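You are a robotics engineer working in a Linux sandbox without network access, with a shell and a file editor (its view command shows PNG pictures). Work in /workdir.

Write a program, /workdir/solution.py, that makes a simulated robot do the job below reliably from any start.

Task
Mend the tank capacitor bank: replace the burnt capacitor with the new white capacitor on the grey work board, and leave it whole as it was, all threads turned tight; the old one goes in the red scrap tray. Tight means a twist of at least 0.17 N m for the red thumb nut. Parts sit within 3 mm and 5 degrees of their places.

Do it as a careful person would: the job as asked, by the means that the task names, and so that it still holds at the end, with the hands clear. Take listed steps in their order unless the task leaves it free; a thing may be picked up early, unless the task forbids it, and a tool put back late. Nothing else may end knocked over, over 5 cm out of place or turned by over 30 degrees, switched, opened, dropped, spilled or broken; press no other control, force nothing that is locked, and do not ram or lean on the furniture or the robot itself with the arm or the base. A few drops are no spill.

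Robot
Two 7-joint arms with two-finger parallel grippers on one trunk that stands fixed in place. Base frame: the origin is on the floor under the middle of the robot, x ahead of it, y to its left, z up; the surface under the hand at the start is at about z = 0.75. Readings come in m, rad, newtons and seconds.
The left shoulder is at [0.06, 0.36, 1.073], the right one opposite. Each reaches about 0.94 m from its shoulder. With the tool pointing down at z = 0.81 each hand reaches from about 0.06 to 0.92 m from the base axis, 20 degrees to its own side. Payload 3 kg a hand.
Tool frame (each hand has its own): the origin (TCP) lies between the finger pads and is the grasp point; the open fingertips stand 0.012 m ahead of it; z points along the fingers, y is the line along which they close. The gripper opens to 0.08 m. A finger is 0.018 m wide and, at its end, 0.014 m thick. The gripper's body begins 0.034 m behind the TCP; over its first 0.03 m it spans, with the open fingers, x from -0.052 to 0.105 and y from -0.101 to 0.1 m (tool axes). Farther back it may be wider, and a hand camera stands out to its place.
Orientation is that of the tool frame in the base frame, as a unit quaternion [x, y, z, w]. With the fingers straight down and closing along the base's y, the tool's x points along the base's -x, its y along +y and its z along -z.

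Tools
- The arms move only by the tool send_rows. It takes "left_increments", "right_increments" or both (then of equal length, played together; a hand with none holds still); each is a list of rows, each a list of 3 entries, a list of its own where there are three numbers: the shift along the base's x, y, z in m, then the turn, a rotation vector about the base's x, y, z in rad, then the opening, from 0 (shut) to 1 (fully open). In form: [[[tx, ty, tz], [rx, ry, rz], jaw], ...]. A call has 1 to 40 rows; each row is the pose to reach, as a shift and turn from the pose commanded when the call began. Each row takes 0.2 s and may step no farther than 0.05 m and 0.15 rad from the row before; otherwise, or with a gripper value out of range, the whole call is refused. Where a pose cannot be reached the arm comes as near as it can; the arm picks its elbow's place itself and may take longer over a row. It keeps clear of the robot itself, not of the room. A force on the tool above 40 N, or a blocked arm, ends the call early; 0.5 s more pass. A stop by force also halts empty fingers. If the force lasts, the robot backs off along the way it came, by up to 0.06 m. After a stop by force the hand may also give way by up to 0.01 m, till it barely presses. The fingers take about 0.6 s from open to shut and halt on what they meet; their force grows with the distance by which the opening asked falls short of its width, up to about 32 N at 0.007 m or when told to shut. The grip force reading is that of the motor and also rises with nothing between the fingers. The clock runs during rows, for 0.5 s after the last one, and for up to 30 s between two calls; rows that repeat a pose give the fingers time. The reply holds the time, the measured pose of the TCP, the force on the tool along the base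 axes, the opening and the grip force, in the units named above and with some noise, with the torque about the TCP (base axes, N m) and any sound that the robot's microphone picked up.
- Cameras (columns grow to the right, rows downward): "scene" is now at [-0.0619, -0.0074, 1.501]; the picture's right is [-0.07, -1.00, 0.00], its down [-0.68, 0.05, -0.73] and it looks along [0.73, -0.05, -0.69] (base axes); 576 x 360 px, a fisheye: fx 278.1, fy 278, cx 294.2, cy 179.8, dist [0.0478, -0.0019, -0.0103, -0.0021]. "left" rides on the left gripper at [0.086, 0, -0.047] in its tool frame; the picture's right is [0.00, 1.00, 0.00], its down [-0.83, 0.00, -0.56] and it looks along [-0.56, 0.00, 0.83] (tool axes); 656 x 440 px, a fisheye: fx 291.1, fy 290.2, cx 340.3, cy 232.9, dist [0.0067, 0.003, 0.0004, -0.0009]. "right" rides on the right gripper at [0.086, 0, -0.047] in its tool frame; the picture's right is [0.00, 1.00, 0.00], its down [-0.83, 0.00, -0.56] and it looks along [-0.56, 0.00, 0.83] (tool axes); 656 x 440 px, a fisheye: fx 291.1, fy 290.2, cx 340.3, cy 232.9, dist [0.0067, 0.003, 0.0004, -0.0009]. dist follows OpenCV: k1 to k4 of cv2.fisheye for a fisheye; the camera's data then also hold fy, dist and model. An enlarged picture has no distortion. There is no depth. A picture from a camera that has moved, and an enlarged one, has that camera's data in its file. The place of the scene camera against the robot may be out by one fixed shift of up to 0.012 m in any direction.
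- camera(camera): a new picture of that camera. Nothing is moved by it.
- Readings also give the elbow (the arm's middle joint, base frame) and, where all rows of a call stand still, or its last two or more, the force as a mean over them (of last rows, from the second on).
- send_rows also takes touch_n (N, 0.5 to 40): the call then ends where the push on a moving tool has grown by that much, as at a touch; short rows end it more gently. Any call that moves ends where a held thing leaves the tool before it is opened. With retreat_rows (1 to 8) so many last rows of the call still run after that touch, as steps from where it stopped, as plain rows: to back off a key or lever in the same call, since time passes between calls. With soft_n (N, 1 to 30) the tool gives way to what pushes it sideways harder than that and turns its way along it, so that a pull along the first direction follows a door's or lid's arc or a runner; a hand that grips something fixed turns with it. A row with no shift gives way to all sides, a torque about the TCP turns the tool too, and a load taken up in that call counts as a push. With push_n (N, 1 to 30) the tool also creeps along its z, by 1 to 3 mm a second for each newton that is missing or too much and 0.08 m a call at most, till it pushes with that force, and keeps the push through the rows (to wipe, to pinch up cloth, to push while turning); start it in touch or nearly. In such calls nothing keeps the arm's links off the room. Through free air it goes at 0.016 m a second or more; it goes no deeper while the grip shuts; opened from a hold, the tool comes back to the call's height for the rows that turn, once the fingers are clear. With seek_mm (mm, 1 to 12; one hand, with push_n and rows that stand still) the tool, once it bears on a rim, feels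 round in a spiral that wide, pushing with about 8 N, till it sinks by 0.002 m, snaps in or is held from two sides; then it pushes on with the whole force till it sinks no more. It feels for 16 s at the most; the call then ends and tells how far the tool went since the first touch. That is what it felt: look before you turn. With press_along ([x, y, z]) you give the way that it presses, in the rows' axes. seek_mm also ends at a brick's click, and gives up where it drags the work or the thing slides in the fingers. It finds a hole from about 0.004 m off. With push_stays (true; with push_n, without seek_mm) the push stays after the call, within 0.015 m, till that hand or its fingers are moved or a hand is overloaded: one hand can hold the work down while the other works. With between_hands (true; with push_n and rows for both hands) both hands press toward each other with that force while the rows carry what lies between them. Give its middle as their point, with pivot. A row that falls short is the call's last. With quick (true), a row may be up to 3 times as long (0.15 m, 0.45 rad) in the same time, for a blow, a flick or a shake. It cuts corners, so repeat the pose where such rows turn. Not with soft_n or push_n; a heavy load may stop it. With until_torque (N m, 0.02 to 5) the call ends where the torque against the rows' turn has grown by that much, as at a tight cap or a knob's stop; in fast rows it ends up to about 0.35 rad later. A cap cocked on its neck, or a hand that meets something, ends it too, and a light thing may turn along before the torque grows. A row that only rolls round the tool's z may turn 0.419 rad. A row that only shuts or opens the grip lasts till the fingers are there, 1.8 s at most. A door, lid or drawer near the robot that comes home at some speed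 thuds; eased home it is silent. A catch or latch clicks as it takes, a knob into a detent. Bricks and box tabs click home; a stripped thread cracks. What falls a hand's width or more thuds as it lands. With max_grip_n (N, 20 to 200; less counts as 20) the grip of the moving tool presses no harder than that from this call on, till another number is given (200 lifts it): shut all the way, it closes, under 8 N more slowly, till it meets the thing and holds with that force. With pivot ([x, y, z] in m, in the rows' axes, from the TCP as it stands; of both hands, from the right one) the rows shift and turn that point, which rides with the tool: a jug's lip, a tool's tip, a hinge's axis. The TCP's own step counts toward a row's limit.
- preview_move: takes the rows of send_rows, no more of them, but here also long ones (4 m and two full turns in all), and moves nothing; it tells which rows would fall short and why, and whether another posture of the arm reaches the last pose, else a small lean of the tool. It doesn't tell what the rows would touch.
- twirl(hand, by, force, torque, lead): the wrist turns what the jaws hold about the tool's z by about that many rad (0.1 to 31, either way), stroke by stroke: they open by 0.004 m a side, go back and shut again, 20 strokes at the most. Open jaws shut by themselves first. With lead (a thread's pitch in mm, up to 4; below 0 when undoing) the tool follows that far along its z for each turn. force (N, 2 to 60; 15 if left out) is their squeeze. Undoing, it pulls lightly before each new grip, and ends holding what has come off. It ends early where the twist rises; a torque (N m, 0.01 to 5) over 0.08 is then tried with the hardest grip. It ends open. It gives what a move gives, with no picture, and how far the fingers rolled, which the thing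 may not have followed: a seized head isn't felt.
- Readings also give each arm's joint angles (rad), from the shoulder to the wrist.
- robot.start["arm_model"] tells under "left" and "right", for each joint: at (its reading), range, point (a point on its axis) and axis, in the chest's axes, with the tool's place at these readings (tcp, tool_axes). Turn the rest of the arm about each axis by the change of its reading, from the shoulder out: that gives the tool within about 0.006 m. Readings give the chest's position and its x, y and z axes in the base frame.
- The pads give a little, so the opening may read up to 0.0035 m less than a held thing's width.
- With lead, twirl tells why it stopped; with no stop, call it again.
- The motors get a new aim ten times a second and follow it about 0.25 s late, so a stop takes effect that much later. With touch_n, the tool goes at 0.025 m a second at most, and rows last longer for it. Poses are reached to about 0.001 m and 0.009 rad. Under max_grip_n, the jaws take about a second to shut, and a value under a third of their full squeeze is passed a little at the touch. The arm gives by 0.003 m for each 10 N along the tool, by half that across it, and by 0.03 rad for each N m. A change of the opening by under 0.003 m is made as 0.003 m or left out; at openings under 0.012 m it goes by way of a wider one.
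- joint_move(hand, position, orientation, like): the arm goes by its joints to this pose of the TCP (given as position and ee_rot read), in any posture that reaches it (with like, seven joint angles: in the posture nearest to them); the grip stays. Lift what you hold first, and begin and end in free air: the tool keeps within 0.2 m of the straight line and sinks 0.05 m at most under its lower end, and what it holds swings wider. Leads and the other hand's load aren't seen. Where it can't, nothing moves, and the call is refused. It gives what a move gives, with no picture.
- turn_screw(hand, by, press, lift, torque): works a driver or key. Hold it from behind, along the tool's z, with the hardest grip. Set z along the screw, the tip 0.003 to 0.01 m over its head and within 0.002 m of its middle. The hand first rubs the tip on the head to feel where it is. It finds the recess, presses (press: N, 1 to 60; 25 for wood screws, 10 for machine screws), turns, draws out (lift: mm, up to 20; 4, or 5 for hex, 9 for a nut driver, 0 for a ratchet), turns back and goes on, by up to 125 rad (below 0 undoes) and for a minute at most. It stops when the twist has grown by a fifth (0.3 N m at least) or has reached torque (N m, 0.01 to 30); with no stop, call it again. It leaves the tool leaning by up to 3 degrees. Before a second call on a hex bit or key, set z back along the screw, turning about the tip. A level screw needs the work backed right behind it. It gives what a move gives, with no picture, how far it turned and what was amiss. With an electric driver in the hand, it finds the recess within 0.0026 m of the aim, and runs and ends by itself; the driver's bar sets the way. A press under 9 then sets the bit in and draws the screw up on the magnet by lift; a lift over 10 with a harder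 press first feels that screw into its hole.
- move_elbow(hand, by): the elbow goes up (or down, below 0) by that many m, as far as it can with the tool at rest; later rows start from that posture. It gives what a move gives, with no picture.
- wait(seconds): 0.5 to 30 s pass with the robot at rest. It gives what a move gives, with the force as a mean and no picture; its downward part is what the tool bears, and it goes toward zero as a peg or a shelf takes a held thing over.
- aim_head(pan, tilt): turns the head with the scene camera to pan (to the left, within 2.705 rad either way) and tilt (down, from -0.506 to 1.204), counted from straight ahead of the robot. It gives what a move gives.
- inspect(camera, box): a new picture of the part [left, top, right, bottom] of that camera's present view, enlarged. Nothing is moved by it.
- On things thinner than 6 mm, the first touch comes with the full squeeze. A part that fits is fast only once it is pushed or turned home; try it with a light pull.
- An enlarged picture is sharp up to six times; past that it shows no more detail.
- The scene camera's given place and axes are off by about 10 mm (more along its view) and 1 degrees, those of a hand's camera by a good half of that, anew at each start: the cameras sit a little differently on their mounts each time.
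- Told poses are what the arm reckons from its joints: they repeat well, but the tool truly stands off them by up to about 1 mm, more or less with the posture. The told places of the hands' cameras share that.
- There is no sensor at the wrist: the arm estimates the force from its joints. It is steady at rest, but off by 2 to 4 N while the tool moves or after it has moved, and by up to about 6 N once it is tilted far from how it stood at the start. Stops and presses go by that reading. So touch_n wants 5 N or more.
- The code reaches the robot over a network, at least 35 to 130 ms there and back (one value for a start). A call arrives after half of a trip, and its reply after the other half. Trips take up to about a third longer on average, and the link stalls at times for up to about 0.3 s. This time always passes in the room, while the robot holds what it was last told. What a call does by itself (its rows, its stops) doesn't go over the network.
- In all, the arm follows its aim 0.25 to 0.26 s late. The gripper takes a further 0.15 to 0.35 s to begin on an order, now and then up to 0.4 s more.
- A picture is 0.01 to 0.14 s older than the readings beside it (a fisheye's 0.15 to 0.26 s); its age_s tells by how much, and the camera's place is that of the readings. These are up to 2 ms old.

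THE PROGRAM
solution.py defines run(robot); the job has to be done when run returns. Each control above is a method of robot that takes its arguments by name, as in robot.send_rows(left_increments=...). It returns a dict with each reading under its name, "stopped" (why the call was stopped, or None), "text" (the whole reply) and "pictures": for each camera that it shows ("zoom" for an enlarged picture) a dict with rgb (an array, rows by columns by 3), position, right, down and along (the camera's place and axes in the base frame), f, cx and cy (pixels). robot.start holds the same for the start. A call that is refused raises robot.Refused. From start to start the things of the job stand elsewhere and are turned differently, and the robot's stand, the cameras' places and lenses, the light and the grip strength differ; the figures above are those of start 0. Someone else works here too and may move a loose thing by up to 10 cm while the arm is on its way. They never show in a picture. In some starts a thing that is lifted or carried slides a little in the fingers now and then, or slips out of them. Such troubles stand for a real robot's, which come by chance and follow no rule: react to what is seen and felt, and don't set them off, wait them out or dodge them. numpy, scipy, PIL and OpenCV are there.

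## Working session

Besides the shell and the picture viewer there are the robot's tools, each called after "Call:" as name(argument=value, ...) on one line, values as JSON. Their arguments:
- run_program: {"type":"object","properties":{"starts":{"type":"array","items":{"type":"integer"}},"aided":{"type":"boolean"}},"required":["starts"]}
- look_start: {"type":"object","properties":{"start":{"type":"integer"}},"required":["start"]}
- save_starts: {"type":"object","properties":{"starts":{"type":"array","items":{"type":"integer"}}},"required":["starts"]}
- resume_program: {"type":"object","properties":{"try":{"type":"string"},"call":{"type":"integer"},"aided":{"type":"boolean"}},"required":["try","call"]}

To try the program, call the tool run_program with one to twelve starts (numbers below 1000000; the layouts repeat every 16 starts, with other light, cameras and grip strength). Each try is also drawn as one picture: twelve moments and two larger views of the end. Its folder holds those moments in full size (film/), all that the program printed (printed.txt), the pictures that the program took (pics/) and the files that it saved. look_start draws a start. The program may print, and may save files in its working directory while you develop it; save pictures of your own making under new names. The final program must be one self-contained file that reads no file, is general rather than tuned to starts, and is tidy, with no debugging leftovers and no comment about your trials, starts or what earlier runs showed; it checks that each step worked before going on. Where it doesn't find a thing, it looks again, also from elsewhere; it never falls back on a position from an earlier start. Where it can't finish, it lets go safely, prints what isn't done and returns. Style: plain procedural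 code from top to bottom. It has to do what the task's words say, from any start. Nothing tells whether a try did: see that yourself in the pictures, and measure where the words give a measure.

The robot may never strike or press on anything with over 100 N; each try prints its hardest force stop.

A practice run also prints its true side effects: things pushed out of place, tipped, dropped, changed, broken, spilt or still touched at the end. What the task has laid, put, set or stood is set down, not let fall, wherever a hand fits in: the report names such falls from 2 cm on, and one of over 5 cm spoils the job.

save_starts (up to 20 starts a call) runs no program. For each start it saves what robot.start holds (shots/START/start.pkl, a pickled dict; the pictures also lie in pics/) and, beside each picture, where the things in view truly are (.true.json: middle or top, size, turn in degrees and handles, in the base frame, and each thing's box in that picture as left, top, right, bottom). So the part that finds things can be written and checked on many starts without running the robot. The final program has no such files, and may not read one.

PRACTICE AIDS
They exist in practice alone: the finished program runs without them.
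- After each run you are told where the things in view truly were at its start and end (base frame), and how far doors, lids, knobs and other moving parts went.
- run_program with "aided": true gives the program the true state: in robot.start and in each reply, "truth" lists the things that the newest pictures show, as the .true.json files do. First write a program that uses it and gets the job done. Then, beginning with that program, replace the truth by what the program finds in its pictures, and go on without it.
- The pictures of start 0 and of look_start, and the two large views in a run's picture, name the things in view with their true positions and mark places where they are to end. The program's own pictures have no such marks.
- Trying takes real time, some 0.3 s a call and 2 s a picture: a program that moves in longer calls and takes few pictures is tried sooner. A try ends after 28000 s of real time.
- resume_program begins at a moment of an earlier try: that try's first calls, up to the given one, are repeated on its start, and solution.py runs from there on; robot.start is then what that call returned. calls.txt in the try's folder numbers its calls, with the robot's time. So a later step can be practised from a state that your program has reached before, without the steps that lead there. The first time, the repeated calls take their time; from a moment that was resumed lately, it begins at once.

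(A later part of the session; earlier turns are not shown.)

```bash
cd /workdir && wc -l src/*.py && cat src/a_model.py src/b_see.py
```

```text
  276 src/a_model.py
  237 src/b_see.py
  156 src/c_move.py
  130 src/d_plan.py
  128 src/e_track.py
  232 src/f_handle.py
  165 src/g_run.py
 1324 total
"""Replaces the burnt capacitor of the tank capacitor bank, working with the left arm.

Every part is modelled as a few convex solids. Their outlines are fitted to the hand camera's
pictures, and grips, resting places and paths are planned on a height map of that model.
Poses are 4 x 4 matrices in the base frame. The bank and the board have x along their length,
y toward the robot and z = 0 on top of the board.
"""
import re
from functools import lru_cache
from itertools import product

import cv2
import numpy as np
from numpy.linalg import inv, norm
from scipy.spatial.transform import Rotation

UP = np.array([0.0, 0.0, 1.0])
FINGERS_DOWN = np.diag([-1.0, 1.0, -1.0])
LEFT_SHOULDER = np.array([0.06, 0.36, 1.073])
RIGHT_HAND_REST = np.array([0.42, -0.36, 1.10])
ARM_LENGTH = 0.717         # from the shoulder to the wrist
WRIST_SWEEP = 5.4          # how far the wrist can roll, rad
FULL_OPENING = 0.08
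FINGERTIP = 0.012          # how far the fingertips stand ahead of the tool's origin
FINGER_ROOM = 0.012        # how much wider than a part the fingers open
MARGIN = 0.0012            # least room between the hand and anything else
ROOMS = {7: 0.0, 4: 0.1, 2: 0.3, 0: 0.5}   # millimetres to spare sideways, and what so few cost a plan
TABLE_HEIGHT = 0.75
MAP_CORNER = np.array([0.0, -0.8])
MAP_CELLS = (1600, 1400)   # rows along y and columns along x, a millimetre each

BOARD_THICKNESS = 0.006
STUDS = (-0.084, 0.084)
CUPS = (-0.054, -0.018, 0.018, 0.054)
CAPACITOR_SEAT, BAR_SEAT, SLEEVE_SEAT, GUARD_SEAT, NUT_SEAT = 0.014, 0.060, 0.063, 0.081, 0.0848
NUT_START = NUT_SEAT + 0.006   # where a nut rests on the beginning of the thread
THREAD_PITCH = 0.001
STROKE_LEAD = THREAD_PITCH * WRIST_SWEEP / (2 * np.pi)
NUT_PRESS = 0.0012         # how far the hand presses a nut down while turning it on
NUT_TORQUE = 0.23          # with a margin over the 0.17 N m asked for
OPEN_GROUND = (-0.16, 0.138)   # in the board's frame: where a toppled part is easiest to grip anew
OVERSHOOT = 0.008          # how far below its expected rest a part is felt for
SEAT_OFFSETS = ((0, 0), (0, 0), (0.0012, 0), (-0.0012, 0), (0, 0.0012), (0, -0.0012))

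FAINT, SEEN, SURE = 0.35, 0.5, 0.7   # shares of an outline found in a picture
ON_SURFACE = (0.01, 0.01, 0, 0, 0, 0.2)
ANYHOW = (0.01, 0.01, 0.01, 0.3, 0.3, 0.3)
ROUND_IN_FINGERS = (0, 0, 0.005, 0, 0, 0)
STRIP_IN_FINGERS = (0.001, 0, 0.005, 0, 0, 0)
ALONG_STUD = (0.0002, 0.0002, 0.01, 0, 0, 0)
CAMERA_PLAY = (0.0006, 0.0006, 0.0012, 0.0012, 0.0012, 0.0012)

world = {}


class Unfinished(Exception):
    """The job cannot go on."""


class Astray(Exception):
    """The part being handled is not where the model has it."""


# ---------------------------------------------------------------- geometry

def pose(position=(0, 0, 0), turn=(0, 0, 0)):
    result = np.eye(4)
    result[:3, :3] = Rotation.from_rotvec(turn).as_matrix()
    result[:3, 3] = position
    return result


def carry(frame, points):
    return np.asarray(points) @ frame[:3, :3].T + frame[:3, 3]


def nudged(frame, shift=(0, 0, 0), turn=(0, 0, 0)):
    """The pose shifted along the base axes and turned about its own origin."""
    result = pose(frame[:3, 3] + shift, turn)
    result[:3, :3] = result[:3, :3] @ frame[:3, :3]
    return result


def at_height(frame, height):
    return nudged(frame, UP * (height - frame[2, 3]))


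def turn_between(start, goal):
    return Rotation.from_matrix(goal[:3, :3] @ start[:3, :3].T).as_rotvec()


def distance(first, second):
    return norm(first[:3, 3] - second[:3, 3])


def yaw_of(frame):
    return np.arctan2(frame[1, 0], frame[0, 0])


def lean_of(frame):
    return np.arccos(np.clip(frame[2, 2], -1, 1))


def wrap(angle):
    return (angle + np.pi) % (2 * np.pi) - np.pi


def unit(vectors):
    return vectors / np.maximum(norm(vectors, axis=-1, keepdims=True), 1e-12)


def ramp(value, zero, one):
    return np.clip((value - zero) / (one - zero), 0, 1)


# ---------------------------------------------------------------- the parts

def prism(plan, low, high, colour=None, hollow=False):
    """An upright convex solid: its planes, points along its edges and points that fill it."""
    bottom, top = (np.c_[plan, np.full(len(plan), height)] for height in (low, high))
    sides = unit(np.cross(np.roll(top, -1, 0) - top, UP))
    points, ways, faces = [], [], []
    for i, side in enumerate(sides):
        j = (i + 1) % len(sides)
        for start, end, other in ((top[i], top[j], UP), (bottom[i], bottom[j], -UP),
                                  (bottom[i], top[i], sides[i - 1])):
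            count = int(np.clip(np.ceil(norm(end - start) / 0.003), 1, 50))
            points += [start + (end - start) * (k + 0.5) / count for k in range(count)]
            ways += [unit(end - start)] * count
            faces += [(side, other)] * count
    normals = np.vstack([sides, UP, -UP])
    offsets = np.r_[(sides * top).sum(1), high, -low]
    spans = [np.linspace(a, b, int((b - a) / 0.005) + 2)
             for a, b in zip(np.min(plan, 0), np.max(plan, 0))]
    grid = np.stack(np.meshgrid(*spans, np.linspace(low, high, 3)), -1).reshape(-1, 3)
    corners = np.vstack([bottom, top])
    bulk = np.vstack([corners, grid[(grid @ normals.T < offsets + 1e-6).all(1)]])
    return dict(points=np.array(points), ways=np.array(ways), faces=np.array(faces), bulk=bulk,
                normals=normals, offsets=offsets, corners=corners, colour=colour, hollow=hollow)


def disc(diameter, low, high, colour=None, x=0.0):
    angles = np.arange(24) * np.pi / 12
    radius = 0.503 * diameter
    return prism(np.c_[x + radius * np.cos(angles), radius * np.sin(angles)], low, high, colour)


def block(xs, ys, low, high, **looks):
    (left, right), (near, far) = sorted(xs), sorted(ys)
    return prism([(left, near), (right, near), (right, far), (left, far)], low, high, **looks)


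def slab(length, width, low, high, **looks):
    return block((-length / 2, length / 2), (-width / 2, width / 2), low, high, **looks)


def skin(lows, highs, step):
    """Points all over a box but for its face of least z."""
    spans = [np.linspace(low, high, int((high - low) / step) + 2) for low, high in zip(lows, highs)]
    grid = np.stack(np.meshgrid(*spans), -1).reshape(-1, 3)
    return grid[(grid == highs).any(1) | (grid == lows)[:, :2].any(1)]


def shape(*solids, slop=0.0012, **handling):
    """A kind of thing. Its first solid is the one by whose colour it is searched for.

    slop is how far its true outline may lie off the model. A part that is handled has the width
    and the top of its grip, a place on the board's frame to be parked near, and its form.
    """
    filled = [solid for solid in solids if not solid["hollow"]]
    return dict(handling, slop=slop, filled=filled,
                marks=[solid for solid in solids if solid["colour"]],
                bulk=np.vstack([solid["bulk"] for solid in filled]),
                normals=np.vstack([solid["normals"] for solid in filled]),
                offsets=np.concatenate([solid["offsets"] for solid in filled]),
                firsts=np.cumsum([0] + [len(solid["offsets"]) for solid in filled[:-1]]))


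NUT = shape(disc(0.0244, 0.0038, 0.013, "red"), disc(0.012, 0, 0.0038),
            width=0.0244, top=0.013, parking=(0.11, 0.077), form="disc")
SLEEVE = shape(disc(0.018, 0, 0.018, "blue"),
               width=0.018, top=0.018, parking=(0.0, 0.077), form="roller")
CAPACITOR = shape(disc(0.026, 0.0435, 0.046, "blue"), disc(0.0255, 0, 0.0435, "any"),
                  disc(0.0045, 0.046, 0.053, "any"),
                  width=0.026, top=0.046, parking=(-0.12, 0.077), form="roller")
BURNT = shape(disc(0.026, 0, 0.046, "dark"), disc(0.005, 0.046, 0.053),
              width=0.026, top=0.046, parking=(-0.12, 0.077), form="roller")
BAR = shape(slab(0.02, 0.02, 0.003, 0.017, colour="red"), slab(0.19, 0.02, 0, 0.003, colour="any"),
            width=0.02, top=0.017, parking=(0.0, 0.12), form="strip")
GUARD = shape(slab(0.196, 0.034, 0, 0.004, colour="yellow"), slab(0.05, 0.012, 0.004, 0.019),
              width=0.05, top=0.019, parking=(0.0, 0.157), form="strip")
BASE = shape(slab(0.196, 0.08, 0.0132, 0.0136, colour="brown"), slab(0.196, 0.08, 0, 0.0132),
             *[disc(0.006, 0.0136, 0.099, x=x) for x in STUDS],
             *[disc(0.033, 0.0136, 0.020, x=x) for x in CUPS], form="strip")
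TRAY = shape(slab(0.098, 0.098, 0, 0.028, colour="red", hollow=True), slab(0.098, 0.098, 0, 0.004),
             *[block((x, 0.9 * x), (-0.049, 0.049), 0, 0.028) for x in (-0.049, 0.049)],
             *[block((-0.049, 0.049), (y, 0.9 * y), 0, 0.028) for y in (-0.049, 0.049)],
             slop=0.003, form="box")
# The board comes with its two rails and with the room taken by the leaflet that leans behind it.
BOARD = shape(slab(0.64, 0.2, -BOARD_THICKNESS, 0, colour="grey"),
              *[block((x - 0.006, x + 0.006), (-0.078, 0.053), 0, 0.01) for x in (0.16, 0.26)],
              *[block((-0.36, 0.11), (-0.115 - y, -0.124 - y), 0, 0.012 + 1.97 * y)
                for y in np.arange(15) * 0.009], slop=0.003)
# In the tool's frame: the gripper's body, the camera's bracket, the camera, the box opposite, the wrist.
HAND_BODY = np.vstack([skin((-0.027, -0.104, -0.10), (0.027, 0.104, -0.034), 0.006),
                       skin((0.027, -0.017, -0.10), (0.113, 0.017, -0.054), 0.006),
                       skin((0.081, -0.017, -0.054), (0.106, 0.017, -0.042), 0.006),
                       skin((-0.055, -0.019, -0.10), (-0.027, 0.019, -0.042), 0.006),
                       skin((-0.09, -0.09, -0.2), (0.09, 0.09, -0.10), 0.02)])


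@lru_cache(maxsize=None)
def fingers(millimetres):
    half = millimetres / 2000
    return shape(*[block((-side, side), (sign * (half + inner), sign * (half + outer)), low, high)
                   for sign in (1, -1)
                   for side, inner, outer, low, high in ((0.009, 0, 0.0145, -0.010, 0.012),
                                                         (0.011, 0.004, 0.036, -0.034, -0.010))])


def add_thing(name, kind, place="loose"):
    """Enters a thing in the model. Its place is a seat (x, z) on the bank, or a word."""
    thing = dict(name=name, shape=kind, place=place, seat=place, pose=None, seen=False)
    world["things"].append(thing)
    return thing


def is_seat(place):
    return isinstance(place, tuple)


def seat_pose(seat):
    return world["base"]["pose"] @ pose((seat[0], 0, seat[1]))


def seated():
    return [thing for thing in world["things"] if is_seat(thing["place"])]


def set_bank(base_pose):
    world["base"]["pose"] = base_pose
    for thing in seated():
        thing["pose"] = seat_pose(thing["place"])


def others(*things):
    """All things of known pose but the given ones."""
    names = [thing["name"] for thing in things if thing]
    return [thing for thing in world["things"]
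            if thing["pose"] is not None and thing["name"] not in names]


def relief(things):
    """A height map of the table with these things on it, each a little wider than it is."""
    heights = np.full(MAP_CELLS, world["table"], np.float32)
    solids = [carry(thing["pose"], solid["corners"])
              for thing in things for solid in thing["shape"]["filled"]]
    for corners in sorted(solids, key=lambda corners: corners[:, 2].max()):
        cells = np.rint((corners[:, :2] - MAP_CORNER) * 1000).astype(np.int32)
        cv2.fillConvexPoly(heights, cv2.convexHull(cells), float(corners[:, 2].max()))
    return widened(heights, 1)


def widened(heights, millimetres):
    return cv2.dilate(heights, cv2.getStructuringElement(cv2.MORPH_ELLIPSE, (2 * millimetres + 1,) * 2))


def floor_under(points, heights):
    cells = np.rint((points[..., :2] - MAP_CORNER) * 1000).astype(int)
    return heights[cells[..., 1].clip(0, MAP_CELLS[0] - 1), cells[..., 0].clip(0, MAP_CELLS[1] - 1)]


def clearance(points, heights):
    return (points[:, 2] - floor_under(points, heights)).min()


# ---------------------------------------------------------------- seeing

def prepared(picture, hand=None):
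    """A picture with balanced colours; one of the left hand's has that hand's pose with it."""
    picture = dict(picture, hand=hand, image=(picture["rgb"] * world["gain"]).astype(np.float32))
    correct_camera(picture)
    return picture


def correct_camera(picture):
    """Sets the camera's place and axes, allowing for how it really sits on the hand."""
    turn = picture["hand"]["pose"][:3, :3] if picture["hand"] else np.zeros((3, 3))
    told = np.array([picture["right"], picture["down"], picture["along"]]).T
    picture["eye"] = picture["position"] + turn @ world["mount"][:3]
    picture["axes"] = Rotation.from_rotvec(turn @ world["mount"][3:]).as_matrix() @ told


def take_picture():
    opening = round(world["reading"]["left_opening"] * 1000)
    picture = world["robot"].camera(camera="left")["pictures"]["left"]
    return prepared(picture, dict(pose=tool(), shape=fingers(opening)))


def project(picture, points):
    x, y, z = np.moveaxis((points - picture["eye"]) @ picture["axes"], -1, 0)
    radius = np.maximum(np.hypot(x, y), 1e-9)
    angle = np.arctan2(radius, z)
    scale = angle * np.polyval([*picture["dist"][::-1], 1], angle ** 2) / radius
    return np.stack([picture["cx"] + picture["f"] * x * scale,
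                     picture["cy"] + picture["fy"] * y * scale], -1).astype(np.float32)


def sample(picture, image, points):
    return cv2.remap(image, project(picture, points), None, cv2.INTER_LINEAR)


def in_view(picture, points):
    rows, columns = picture["image"].shape[:2]
    pixels = project(picture, points)
    rays = unit(points - picture["eye"])
    inside = (pixels > 4).all(-1) & (pixels < (columns - 5, rows - 5)).all(-1)
    inside &= rays @ picture["axes"][:, 2] > np.cos(1.08)
    if picture["hand"]:
        inside &= rays @ picture["hand"]["pose"][:3, 2] > np.cos(1.22)
    return inside


def unhidden(picture, points, things):
    """Which points are in view with none of these things, and no finger, in front of them."""
    free = in_view(picture, points)
    nearly_there = 1 - 0.003 / norm(points - picture["eye"], axis=1, keepdims=True)
    for thing in things + ([picture["hand"]] if picture["hand"] else []):
        kind, frame = thing["shape"], inv(thing["pose"])
        eye = carry(frame, picture["eye"])
        slopes = (carry(frame, points) - eye) @ kind["normals"].T + 1e-12
        crossings = (kind["offsets"] - kind["normals"] @ eye) / slopes
        enter = np.maximum.reduceat(np.where(slopes < 0, crossings, 0), kind["firsts"], axis=1)
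        leave = np.minimum.reduceat(np.where(slopes > 0, crossings, 1), kind["firsts"], axis=1)
        free &= ~(enter < np.minimum(leave, nearly_there)).any(1)
    return free


def likeness(rgb, colour):
    """How much these balanced pixels look like the named colour, from 0 to 1."""
    red, green, blue = np.moveaxis(rgb, -1, 0)
    level = rgb.max(-1)
    saturation = (level - rgb.min(-1)) / (level + 0.03)
    if colour == "dark":
        return ramp(rgb.mean(-1), 0.27, 0.17) * ramp(red - 2.5 * green, 0.05, 0.0)
    if colour == "grey":
        return ramp(saturation, 0.2, 0.1) * ramp(level, 0.2, 0.3)
    hue = np.degrees(np.arctan2(1.732 * (green - blue), 2 * red - green - blue))
    middle, span, pale, full = {"red": (0, 10, 0.25, 0.4), "yellow": (51, 12, 0.35, 0.5),
                                "blue": (-132, 28, 0.14, 0.26), "brown": (14, 22, 0.12, 0.25)}[colour]
    return ramp(np.abs(hue - middle), span + 5, span - 2) * ramp(saturation, pale, full)


def outline(solid, frame, eye):
    """Points on a solid's silhouette as seen from the eye, with the outward direction at each."""
    sights = solid["points"] - carry(inv(frame), eye)
    facing = (solid["faces"] * sights[:, None]).sum(-1) < 0
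    rim = facing[:, 0] != facing[:, 1]
    outward = unit(np.cross(solid["ways"][rim], sights[rim]))
    outward *= np.sign((outward * solid["faces"][rim].sum(1)).sum(1, keepdims=True))
    return carry(frame, solid["points"][rim]), outward @ frame[:3, :3].T


def edge_offsets(picture, points, outward, colour, reach):
    """How far outward of each point the colour ends in the picture; NaN where no edge is in reach."""
    blur = 4
    step = norm(points - picture["eye"], axis=1) / picture["f"] / 2
    count = int(reach / np.median(step)) + blur + 2
    offsets = np.arange(-count, count + 1) * step[:, None]
    rgb = sample(picture, picture["image"], points[:, None] + outward[:, None] * offsets[..., None])
    offsets = offsets[:, blur:-blur]
    tint = rgb if colour in ("any", "dark") else rgb - rgb.mean(-1, keepdims=True)
    score = np.sqrt(norm(tint[:, :-2 * blur] - tint[:, 2 * blur:], axis=-1))
    score *= 1 - 0.5 * (offsets / offsets[:, -1:]) ** 2
    if colour == "any":
        score *= 0.5
    else:
        like = likeness(rgb, colour)
        score *= like[:, :-2 * blur] * (1.15 - like[:, 2 * blur:])
    each, best = np.arange(len(points)), score.argmax(1)
    across = tint[each[:, None], best[:, None] + np.arange(2 * blur + 1)]
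    jump = across[:, :1] - across[:, -1:]
    inner = ((across - across[:, -1:]) * jump).sum(-1) / np.maximum((jump ** 2).sum(-1), 1e-9)
    found = offsets[each, best] + (inner.clip(0, 1).sum(1) - 0.5 - blur) * step
    return np.where(score[each, best] > (0.09 if colour == "brown" else 0.15), found, np.nan)


def edge_equations(group, pictures, reach, about):
    """Relates the edges found to small moves of the group and of the camera on the hand.

    Also gives the share of the visible outline that lies on an edge, or None if little shows.
    """
    rows, shares = [np.zeros((0, 13))], []
    centre, axes, things = about[:3, 3], about[:3, :3], others(*group) + group
    for picture, thing in product(pictures, group):
        matches = []
        for solid in thing["shape"]["marks"]:
            points, outward = outline(solid, thing["pose"], picture["eye"])
            free = unhidden(picture, points + 0.0007 * outward, things)
            if free.mean() < 0.25:
                break
            points, outward = points[free], outward[free]
            found = edge_offsets(picture, points, outward, solid["colour"], reach)
            rays, turn = points - picture["eye"], picture["hand"]["pose"][:3, :3]
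            matches.append(np.mean(np.abs(found) < thing["shape"]["slop"] + 0.002 * norm(rays, axis=1)))
            row = np.c_[outward @ axes, np.cross(points - centre, outward) @ axes,
                        -outward @ turn, -np.cross(rays, outward) @ turn, found]
            rows.append(row[np.isfinite(found)] * (0.5 if solid["colour"] == "any" else 1))
        if matches:
            shares.append(matches[0] * (0.6 + 0.4 * np.mean(matches[1:] or matches)))
    rows = np.vstack(rows)
    return rows[:, :12], rows[:, 12], np.mean(shares) if shares else None


def fit(group, pictures, freedom, reach=0.004, about=None, camera_play=np.zeros(6)):
    """Moves a rigid group of things until its outlines lie on the edges in the pictures.

    freedom holds the expected shifts and turns, along the base axes or those of the frame about;
    with camera_play the camera's seat on the hand is tuned as well. Returns the first thing's pose
    and the share of the outline that was found, which is None if the group is out of sight.
    """
    if about is None:
        middle = group[0]["shape"]["marks"][0]["corners"].mean(0)
        about = pose(carry(group[0]["pose"], middle))
    stiffness = (0.0003 / np.maximum(np.r_[freedom, camera_play], 1e-8)) ** 2
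    moved = np.r_[np.zeros(6), world["mount"] * (np.array(camera_play) > 0)]
    finest = 1.25 * group[0]["shape"]["slop"]
    spans = np.geomspace(reach, finest, 2 + int(2 * np.log2(max(reach / finest, 1))))
    for span in [*spans, finest]:
        rows, offsets, share = edge_equations(group, pictures, span, about)
        change = np.zeros(12)
        for _ in range(5):
            weighted = rows.T / (1 + ((offsets - rows @ change) / (span / 4)) ** 2)
            change = np.linalg.solve(weighted @ rows + np.diag(stiffness),
                                     weighted @ offsets - stiffness * moved)
        moved += change
        motion = about @ pose(change[:3], change[3:6]) @ inv(about)
        about = nudged(about, about[:3, :3] @ change[:3])
        group = [dict(thing, pose=motion @ thing["pose"]) for thing in group]
        if np.any(camera_play):
            world["mount"] = moved[6:].copy()
            for picture in pictures:
                correct_camera(picture)
    return group[0]["pose"], share


def is_seen(share):
    return share is not None and share >= SEEN


def patches(picture, thing, height):
    """Patches of the thing's colour that no other thing explains, taken to lie this far above
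    whatever is beneath them. Each is its middle, its length and its direction."""
    mark, known, cell = thing["shape"]["marks"][0], others(thing), 0.002
    mask = cv2.GaussianBlur(likeness(picture["image"], mark["colour"]), (0, 0), 1.0)
    for other in known:
        for solid in other["shape"]["marks"]:
            corners = carry(other["pose"], solid["corners"])
            if solid["colour"] == mark["colour"] and in_view(picture, corners).any():
                hull = cv2.convexHull(np.rint(project(picture, corners)).astype(np.int32))
                cv2.fillConvexPoly(mask, hull, 0)
                cv2.polylines(mask, [hull], True, 0, 5)
    xs, ys = np.meshgrid(np.arange(0.3, 1.1, cell), np.arange(-0.5, 0.6, cell))
    ground = np.dstack([xs, ys])
    points = np.dstack([ground, floor_under(ground, relief(known)) + height])
    shown = (sample(picture, mask, points) > 0.5) & in_view(picture, points)
    if world["board"]["pose"] is not None:
        shown &= carry(inv(world["board"]["pose"]), points)[..., 1] > -0.115
    count, labels, sizes, _ = cv2.connectedComponentsWithStats(
        cv2.morphologyEx(shown.astype(np.uint8), cv2.MORPH_CLOSE, np.ones((3, 3), np.uint8)))
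    expected = np.ptp(mark["corners"][:, :2], axis=0).prod() / cell ** 2
    misfit = np.abs(np.log(sizes[:, cv2.CC_STAT_AREA] / expected))
    found = []
    for label in sorted(range(1, count), key=misfit.__getitem__):
        patch = points[labels == label]
        middle = np.r_[patch[:, :2].mean(0), np.median(patch[:, 2])]
        if misfit[label] > 2.3 or len(found) == 6:
            break
        if unhidden(picture, middle[None], known)[0]:
            way = np.linalg.eigh(np.cov(patch[:, :2].T))[1][:, 1]
            found.append((middle, np.ptp(patch[:, :2] @ way), np.arctan2(way[1], way[0])))
    return found


def likely_poses(picture, thing, leans):
    """Poses in which the thing would account for a patch of its colour."""
    kind = thing["shape"]
    middle = kind["marks"][0]["corners"].mean(0)
    yaw = 0 if thing["pose"] is None else yaw_of(thing["pose"])
    spins = {"strip": sorted(np.arange(-15, 16) * 0.1, key=abs),
             "box": np.arange(6) * np.pi / 12}.get(kind["form"], [0])
    ways = [(middle[2], [pose(turn=UP * (yaw + spin)) for spin in spins])]
    for lean in leans if kind["form"] == "roller" else ():
        ways.append((middle[2] * np.cos(lean) + kind["width"] / 2 * np.sin(lean),
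                     [pose(turn=UP * azimuth) @ pose(turn=(0, lean, 0))
                      for azimuth in np.arange(12) * np.pi / 6]))
    for height, turns in ways:
        for (centre, _, _), turned in product(patches(picture, thing, height), turns):
            yield nudged(turned, centre - carry(turned, middle))


def search(thing, pictures, within=np.inf, leans=(), freedom=ON_SURFACE):
    """The pose within this distance of the thing's last that explains the pictures best, and its
    share. leans lists the ways in which the thing may have toppled."""
    best, best_share = None, 0.0
    for guess in likely_poses(pictures[0], thing, leans):
        if thing["pose"] is None or distance(guess, thing["pose"]) < within:
            found, share = fit([dict(thing, pose=guess)], pictures, freedom, reach=0.009)
            if share is not None and share > best_share:
                best, best_share = found, share
            if best_share > 0.9 and not leans:
                break
    return best, best_share
```

```bash
cd /workdir && cat src/c_move.py src/d_plan.py
```

```text
# ---------------------------------------------------------------- moving

def tool(hand="left"):
    reading = world["reading"]
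    return pose(reading[hand + "_position"], Rotation.from_quat(reading[hand + "_ee_rot"]).as_rotvec())


def hand_pose(position, heading, tilt=0.0, lean=0.0):
    """The tool looks down, its camera trailing the heading; a tilt lowers the camera's side."""
    result = pose(position)
    result[:3, :3] = Rotation.from_euler("ZYX", [heading, -tilt, lean]).as_matrix() @ FINGERS_DOWN
    return result


def middle_heading(frame):
    """The heading at which the wrist is in the middle of its range at this place."""
    x, y, _ = frame[:3, 3] - LEFT_SHOULDER
    return np.arctan2(y, x) - 0.85


def hand_angles(frame):
    heading, pitch, lean = Rotation.from_matrix(frame[:3, :3] @ FINGERS_DOWN).as_euler("ZYX")
    middle = middle_heading(frame)
    return np.array([middle + wrap(heading - middle), -pitch, lean])


def working_heading():
    """The heading with the camera in front of the board, facing it."""
    return yaw_of(world["board"]["pose"]) - np.pi / 2


def overreach(frame):
    """How much longer the arm would have to be for this pose."""
    to_wrist = frame[:3, 3] - 0.207 * frame[:3, 2] - LEFT_SHOULDER
    along = to_wrist @ frame[:3, 2]
    return np.hypot(along, norm(to_wrist - along * frame[:3, 2]) - 0.088) - ARM_LENGTH


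def reachable(frame):
    """Whether the wrist's roll and the arm's length allow this pose."""
    roll_room = WRIST_SWEEP / 2 - abs(hand_angles(frame)[0] - middle_heading(frame))
    return overreach(frame) < 0 and roll_room > 0.5 * (np.pi - lean_of(frame)) - 0.2


def drawn_in(poses):
    """The poses, each moved toward the shoulder as far as the arm's length demands."""
    return [nudged(p, unit((LEFT_SHOULDER - p[:3, 3]) * (1, 1, 0)) * 1.2 * max(overreach(p), 0))
            for p in poses]


def path(start, goal, step, turn_step=0.13):
    """Poses from start to goal along a straight line, the wrist staying within its range."""
    first, last = (np.r_[frame[:3, 3], hand_angles(frame)] for frame in (start, goal))
    count = int(max(norm((last - first)[:3]) / step, np.abs(last - first)[3:].sum() / turn_step)) + 1
    return [hand_pose(between[:3], *between[3:]) for between in np.linspace(first, last, count + 1)[1:]]


def row(shift=(0, 0, 0), turn=(0, 0, 0)):
    return [[float(x) for x in shift], [float(x) for x in turn], world["opening"] / FULL_OPENING]


def send(rows, **options):
    """Plays rows on the left arm and tells whether they ran to their end."""
    reading = world["reading"] = world["robot"].send_rows(left_increments=rows, **options)
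    held = world["held"]
    if held:
        held["pose"] = tool() @ held["grip"]
        if reading["left_opening"] < held["shape"]["width"] - 0.005:
            world["held"] = None
            raise Astray("it slipped out of the fingers")
    return not reading["stopped"]


def follow(poses, **options):
    start = tool()
    for first in range(0, len(poses), 22):
        part = poses[first:first + 22]
        if not send([row(p[:3, 3] - start[:3, 3], turn_between(start, p)) for p in part], **options):
            return False
        start = part[-1]
    return True


def feel_along(height, force=7):
    """Goes straight up or down to this height and tells whether a touch stopped it sooner."""
    return not follow(path(tool(), at_height(tool(), height), 0.005), touch_n=force)


def set_fingers(opening):
    world["opening"] = float(opening)
    send([row()])


def roll(opening, rise, angle):
    """Sets the fingers, then the height, then turns the downward hand anticlockwise from above."""
    world["opening"] = float(opening)
    count = int(abs(angle) / 0.4) + 1
    send([row()] + [row(UP * rise, UP * angle * k / count) for k in range(count + 1)])


def hand_points(opening):
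    return np.vstack([HAND_BODY, fingers(round(opening * 1000))["bulk"]])


def free_height(poses):
    """The lowest height of the tool at which the hand and its load touch nothing at these poses."""
    held = world["held"]
    points = hand_points(world["reading"]["left_opening"])
    if held:
        points = np.vstack([points, carry(held["grip"], held["shape"]["bulk"])])
    heights = relief(others(held))
    return max(frame[2, 3] - clearance(carry(frame, points), heights) for frame in poses)


def above(goal, gap, lowest=0.0):
    return at_height(goal, max(free_height([goal]) + gap, goal[2, 3] + gap, lowest))


def travel(goal):
    """Goes to a pose in free air, over everything on the way, and comes to rest there."""
    for _ in range(3):
        start = tool()
        level = free_height([start, goal] + drawn_in(path(start, goal, 0.01, 0.06))) + 0.013
        if distance(at_height(start, goal[2, 3]), goal) < 0.004 and norm(turn_between(start, goal)) < 0.04:
            level = 0.0
        corners = [at_height(end, max(level, end[2, 3])) for end in (start, goal)]
        poses = []
        for begin, end in zip([start] + corners, corners + [goal]):
            if distance(begin, end) > 0.001 or norm(turn_between(begin, end)) > 0.01:
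                poses += drawn_in(path(begin, end, 0.035) + [end])
        arrived = follow((poses or [goal]) + [goal])
        if arrived and distance(tool(), goal) < 0.003 and norm(turn_between(tool(), goal)) < 0.03:
            return
        if not arrived:
            feel_along(tool()[2, 3] + 0.03, force=15)
    raise Unfinished("the hand cannot get to where it is needed")


def go_over(spot, height, aside=0.0):
    """Brings the tool this high above the table and as nearly over the spot as the arm can."""
    offset = np.r_[spot[:2], world["table"]] - LEFT_SHOULDER
    for share in np.linspace(1, 0.6, 21):
        view = hand_pose(LEFT_SHOULDER + offset * (share, share, 1), working_heading() + aside)
        view = above(view, 0.02, world["table"] + height)
        if reachable(view):
            travel(view)
            return


def rest_right_arm():
    shift = RIGHT_HAND_REST - tool("right")[:3, 3]
    count = int(norm(shift) / 0.045) + 1
    world["reading"] = world["robot"].send_rows(
        right_increments=[[(shift * (k + 1) / count).tolist(), [0, 0, 0], 1.0] for k in range(count)])


# ---------------------------------------------------------------- planning

def hand_fits(frame, kind, heights, margin=MARGIN):
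    """Whether the hand can be here, both open and shut on a part of this kind."""
    return (clearance(carry(frame, hand_points(kind["width"] + FINGER_ROOM)), heights) > margin
            and clearance(carry(frame, hand_points(kind["width"])), heights) > margin
            and reachable(frame))


def arm_agrees(frame):
    """Asks the robot about a pose that leans so far that a joint's limit may forbid it."""
    if lean_of(frame) > np.pi - 0.2:
        return True
    start = tool()
    rows = [row(p[:3, 3] - start[:3, 3], turn_between(start, p)) for p in path(start, frame, 0.1, 0.5)]
    return "fall short" not in world["robot"].preview_move(left_increments=rows)["text"]


def grasps(thing):
    """Tool poses that would hold the thing, each with a cost that is low for a plain, deep grip."""
    kind, frame = thing["shape"], thing["pose"]
    anchor = carry(frame, (0, 0, kind["top"] - 0.009))
    tilts, basis = (0, 0.08, -0.08, 0.15, -0.15, 0.22, -0.22, 0.3, -0.3, 0.38, -0.38), np.eye(4)
    if kind["form"] == "strip":
        headings, basis = (-np.pi / 2, np.pi / 2), frame
    elif lean_of(frame) < 0.1:
        headings = working_heading() + np.arange(24) * np.pi / 12
    else:
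        headings = np.arctan2(frame[1, 2], frame[0, 2]) + np.array([0, np.pi])
        tilts = np.arange(-8, 7) * 0.1
    options = []
    for heading, tilt, back in product(headings, tilts, (0.005, 0.0075, 0.0102, 0.0128)):
        grasp = basis @ hand_pose((0, 0, 0), heading, tilt)
        grasp[:3, 3] = anchor - back * grasp[:3, 2]
        aside = abs(wrap(yaw_of(grasp) + np.pi - working_heading()))
        options.append((0.15 * aside + abs(tilt) + 15 * back, grasp))
    return options


def resting_turns(thing, target):
    """Ways in which the thing may be turned when it is let go at the target."""
    frame, lean = thing["pose"], lean_of(thing["pose"])
    righting = unit(np.cross(frame[:3, 2], UP))
    leans_left = [0.0]
    if lean > 0.5 and not is_seat(target):
        toppling = np.arctan2(thing["shape"]["width"], thing["shape"]["top"])
        leans_left = toppling * np.array([0, 0.4, 0.8]) if target == "parked" else [lean]
    for lean_left in leans_left:
        turned = nudged(frame, -frame[:3, 3], righting * (lean - lean_left))
        if thing["shape"]["form"] == "strip":
            owner = world["base"] if is_seat(target) else world["board"]
            spins = [yaw_of(owner["pose"]) - yaw_of(turned)]
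        else:
            present = yaw_of(frame @ inv(thing["grip"])) + np.pi
            spins = working_heading() - present + np.array(sorted(range(-12, 12), key=abs)) * np.pi / 12
        yield [nudged(turned, turn=UP * spin) for spin in spins]


def free_spots(thing, target, heights):
    """Points at which the thing could rest at the target, the handiest first."""
    kind = thing["shape"]
    if is_seat(target):
        return [seat_pose(target)[:3, 3]]
    if target == "tray":
        steps = sorted(product((0, 0.018, -0.018), repeat=2), key=norm)
        return [carry(world["tray"]["pose"], (x, y, 0.004)) for x, y in steps]
    length, width = np.ptp(kind["bulk"][:, :2], axis=0) + 0.011
    if lean_of(thing["pose"]) > 0.5:
        length = width = max(length, np.ptp(kind["bulk"][:, 2])) + 0.015
    footprint = np.array([(x, y, 0) for x in np.linspace(-length / 2, length / 2, int(length / 0.005) + 2)
                          for y in np.linspace(-width / 2, width / 2, int(width / 0.005) + 2)])
    grid = product(np.arange(-20, 14) * 0.016, (0.157, 0.138, 0.12, 0.077, 0.04, 0.0, -0.04, -0.077))
    near, spots = OPEN_GROUND if target == "aside" else kind["parking"], []
    for x, y in sorted(grid, key=lambda xy: norm(np.subtract(xy, near) * (1, 2))):
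        points = carry(world["board"]["pose"], footprint + (x, y, 0))
        floors = floor_under(points, heights)
        if np.ptp(floors) < 0.001 and floors[0] < points[0, 2] + 0.001:
            spots.append(np.r_[points[:, :2].mean(0), floors[0]])
    return spots[:60]


def plan_release(thing, target):
    """A tool pose at which the thing, held as it is, rests at the target; None if there is none."""
    heights = relief(others(thing))
    spots = free_spots(thing, target, heights)
    for room, margin in [*product(ROOMS, [MARGIN]), (0, -MARGIN)]:
        release = release_at(thing, target, spots, widened(heights, room), margin)
        if release is not None:
            return release
    return None


def release_at(thing, target, spots, heights, margin):
    kind, to_tool = thing["shape"], inv(thing["grip"])
    for turns in resting_turns(thing, target):
        body = carry(turns[0], kind["bulk"])[:, 2].min()
        if carry(turns[0] @ to_tool, hand_points(kind["width"]))[:, 2].min() < body + margin:
            continue
        for spot, turned in product(spots, turns):
            middle = carry(turned, (0, 0, kind["top"] / 2))
            release = nudged(turned, spot - np.r_[middle[:2], body]) @ to_tool
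            if hand_fits(release, kind, heights, margin) and arm_agrees(release):
                return release
    return None


def plan_grasp(thing, target):
    """A tool pose at which the thing can be gripped and from which it can reach the target."""
    kind, bare, with_it = thing["shape"], relief(others(thing)), relief(others())
    spots, maps, tried = free_spots(thing, target, bare), {room: widened(bare, room) for room in ROOMS}, set()
    for (_, grasp), room in sorted(product(grasps(thing), ROOMS), key=lambda way: way[0][0] + ROOMS[way[1]]):
        grip = inv(grasp) @ thing["pose"]
        holding = (room, *np.round(grip[:3, 2:], 3).ravel())
        if holding in tried or not hand_fits(grasp, kind, maps[room]):
            continue
        if clearance(carry(grasp, hand_points(kind["width"] + FINGER_ROOM)), with_it) < MARGIN:
            continue
        if release_at(dict(thing, grip=grip), target, spots, maps[room], MARGIN) is None:
            tried.add(holding)
        elif arm_agrees(grasp):
            return grasp
    return None


def plan_turn(nut, end):
    """The tool pose round a nut on its stud, with the wrist at one end (1 or -1) of its range."""
    spot = nudged(nut["pose"], UP * (NUT["top"] + 0.003))
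    return drawn_in([hand_pose(spot[:3, 3], middle_heading(spot) + end * WRIST_SWEEP / 2)])[0]
```

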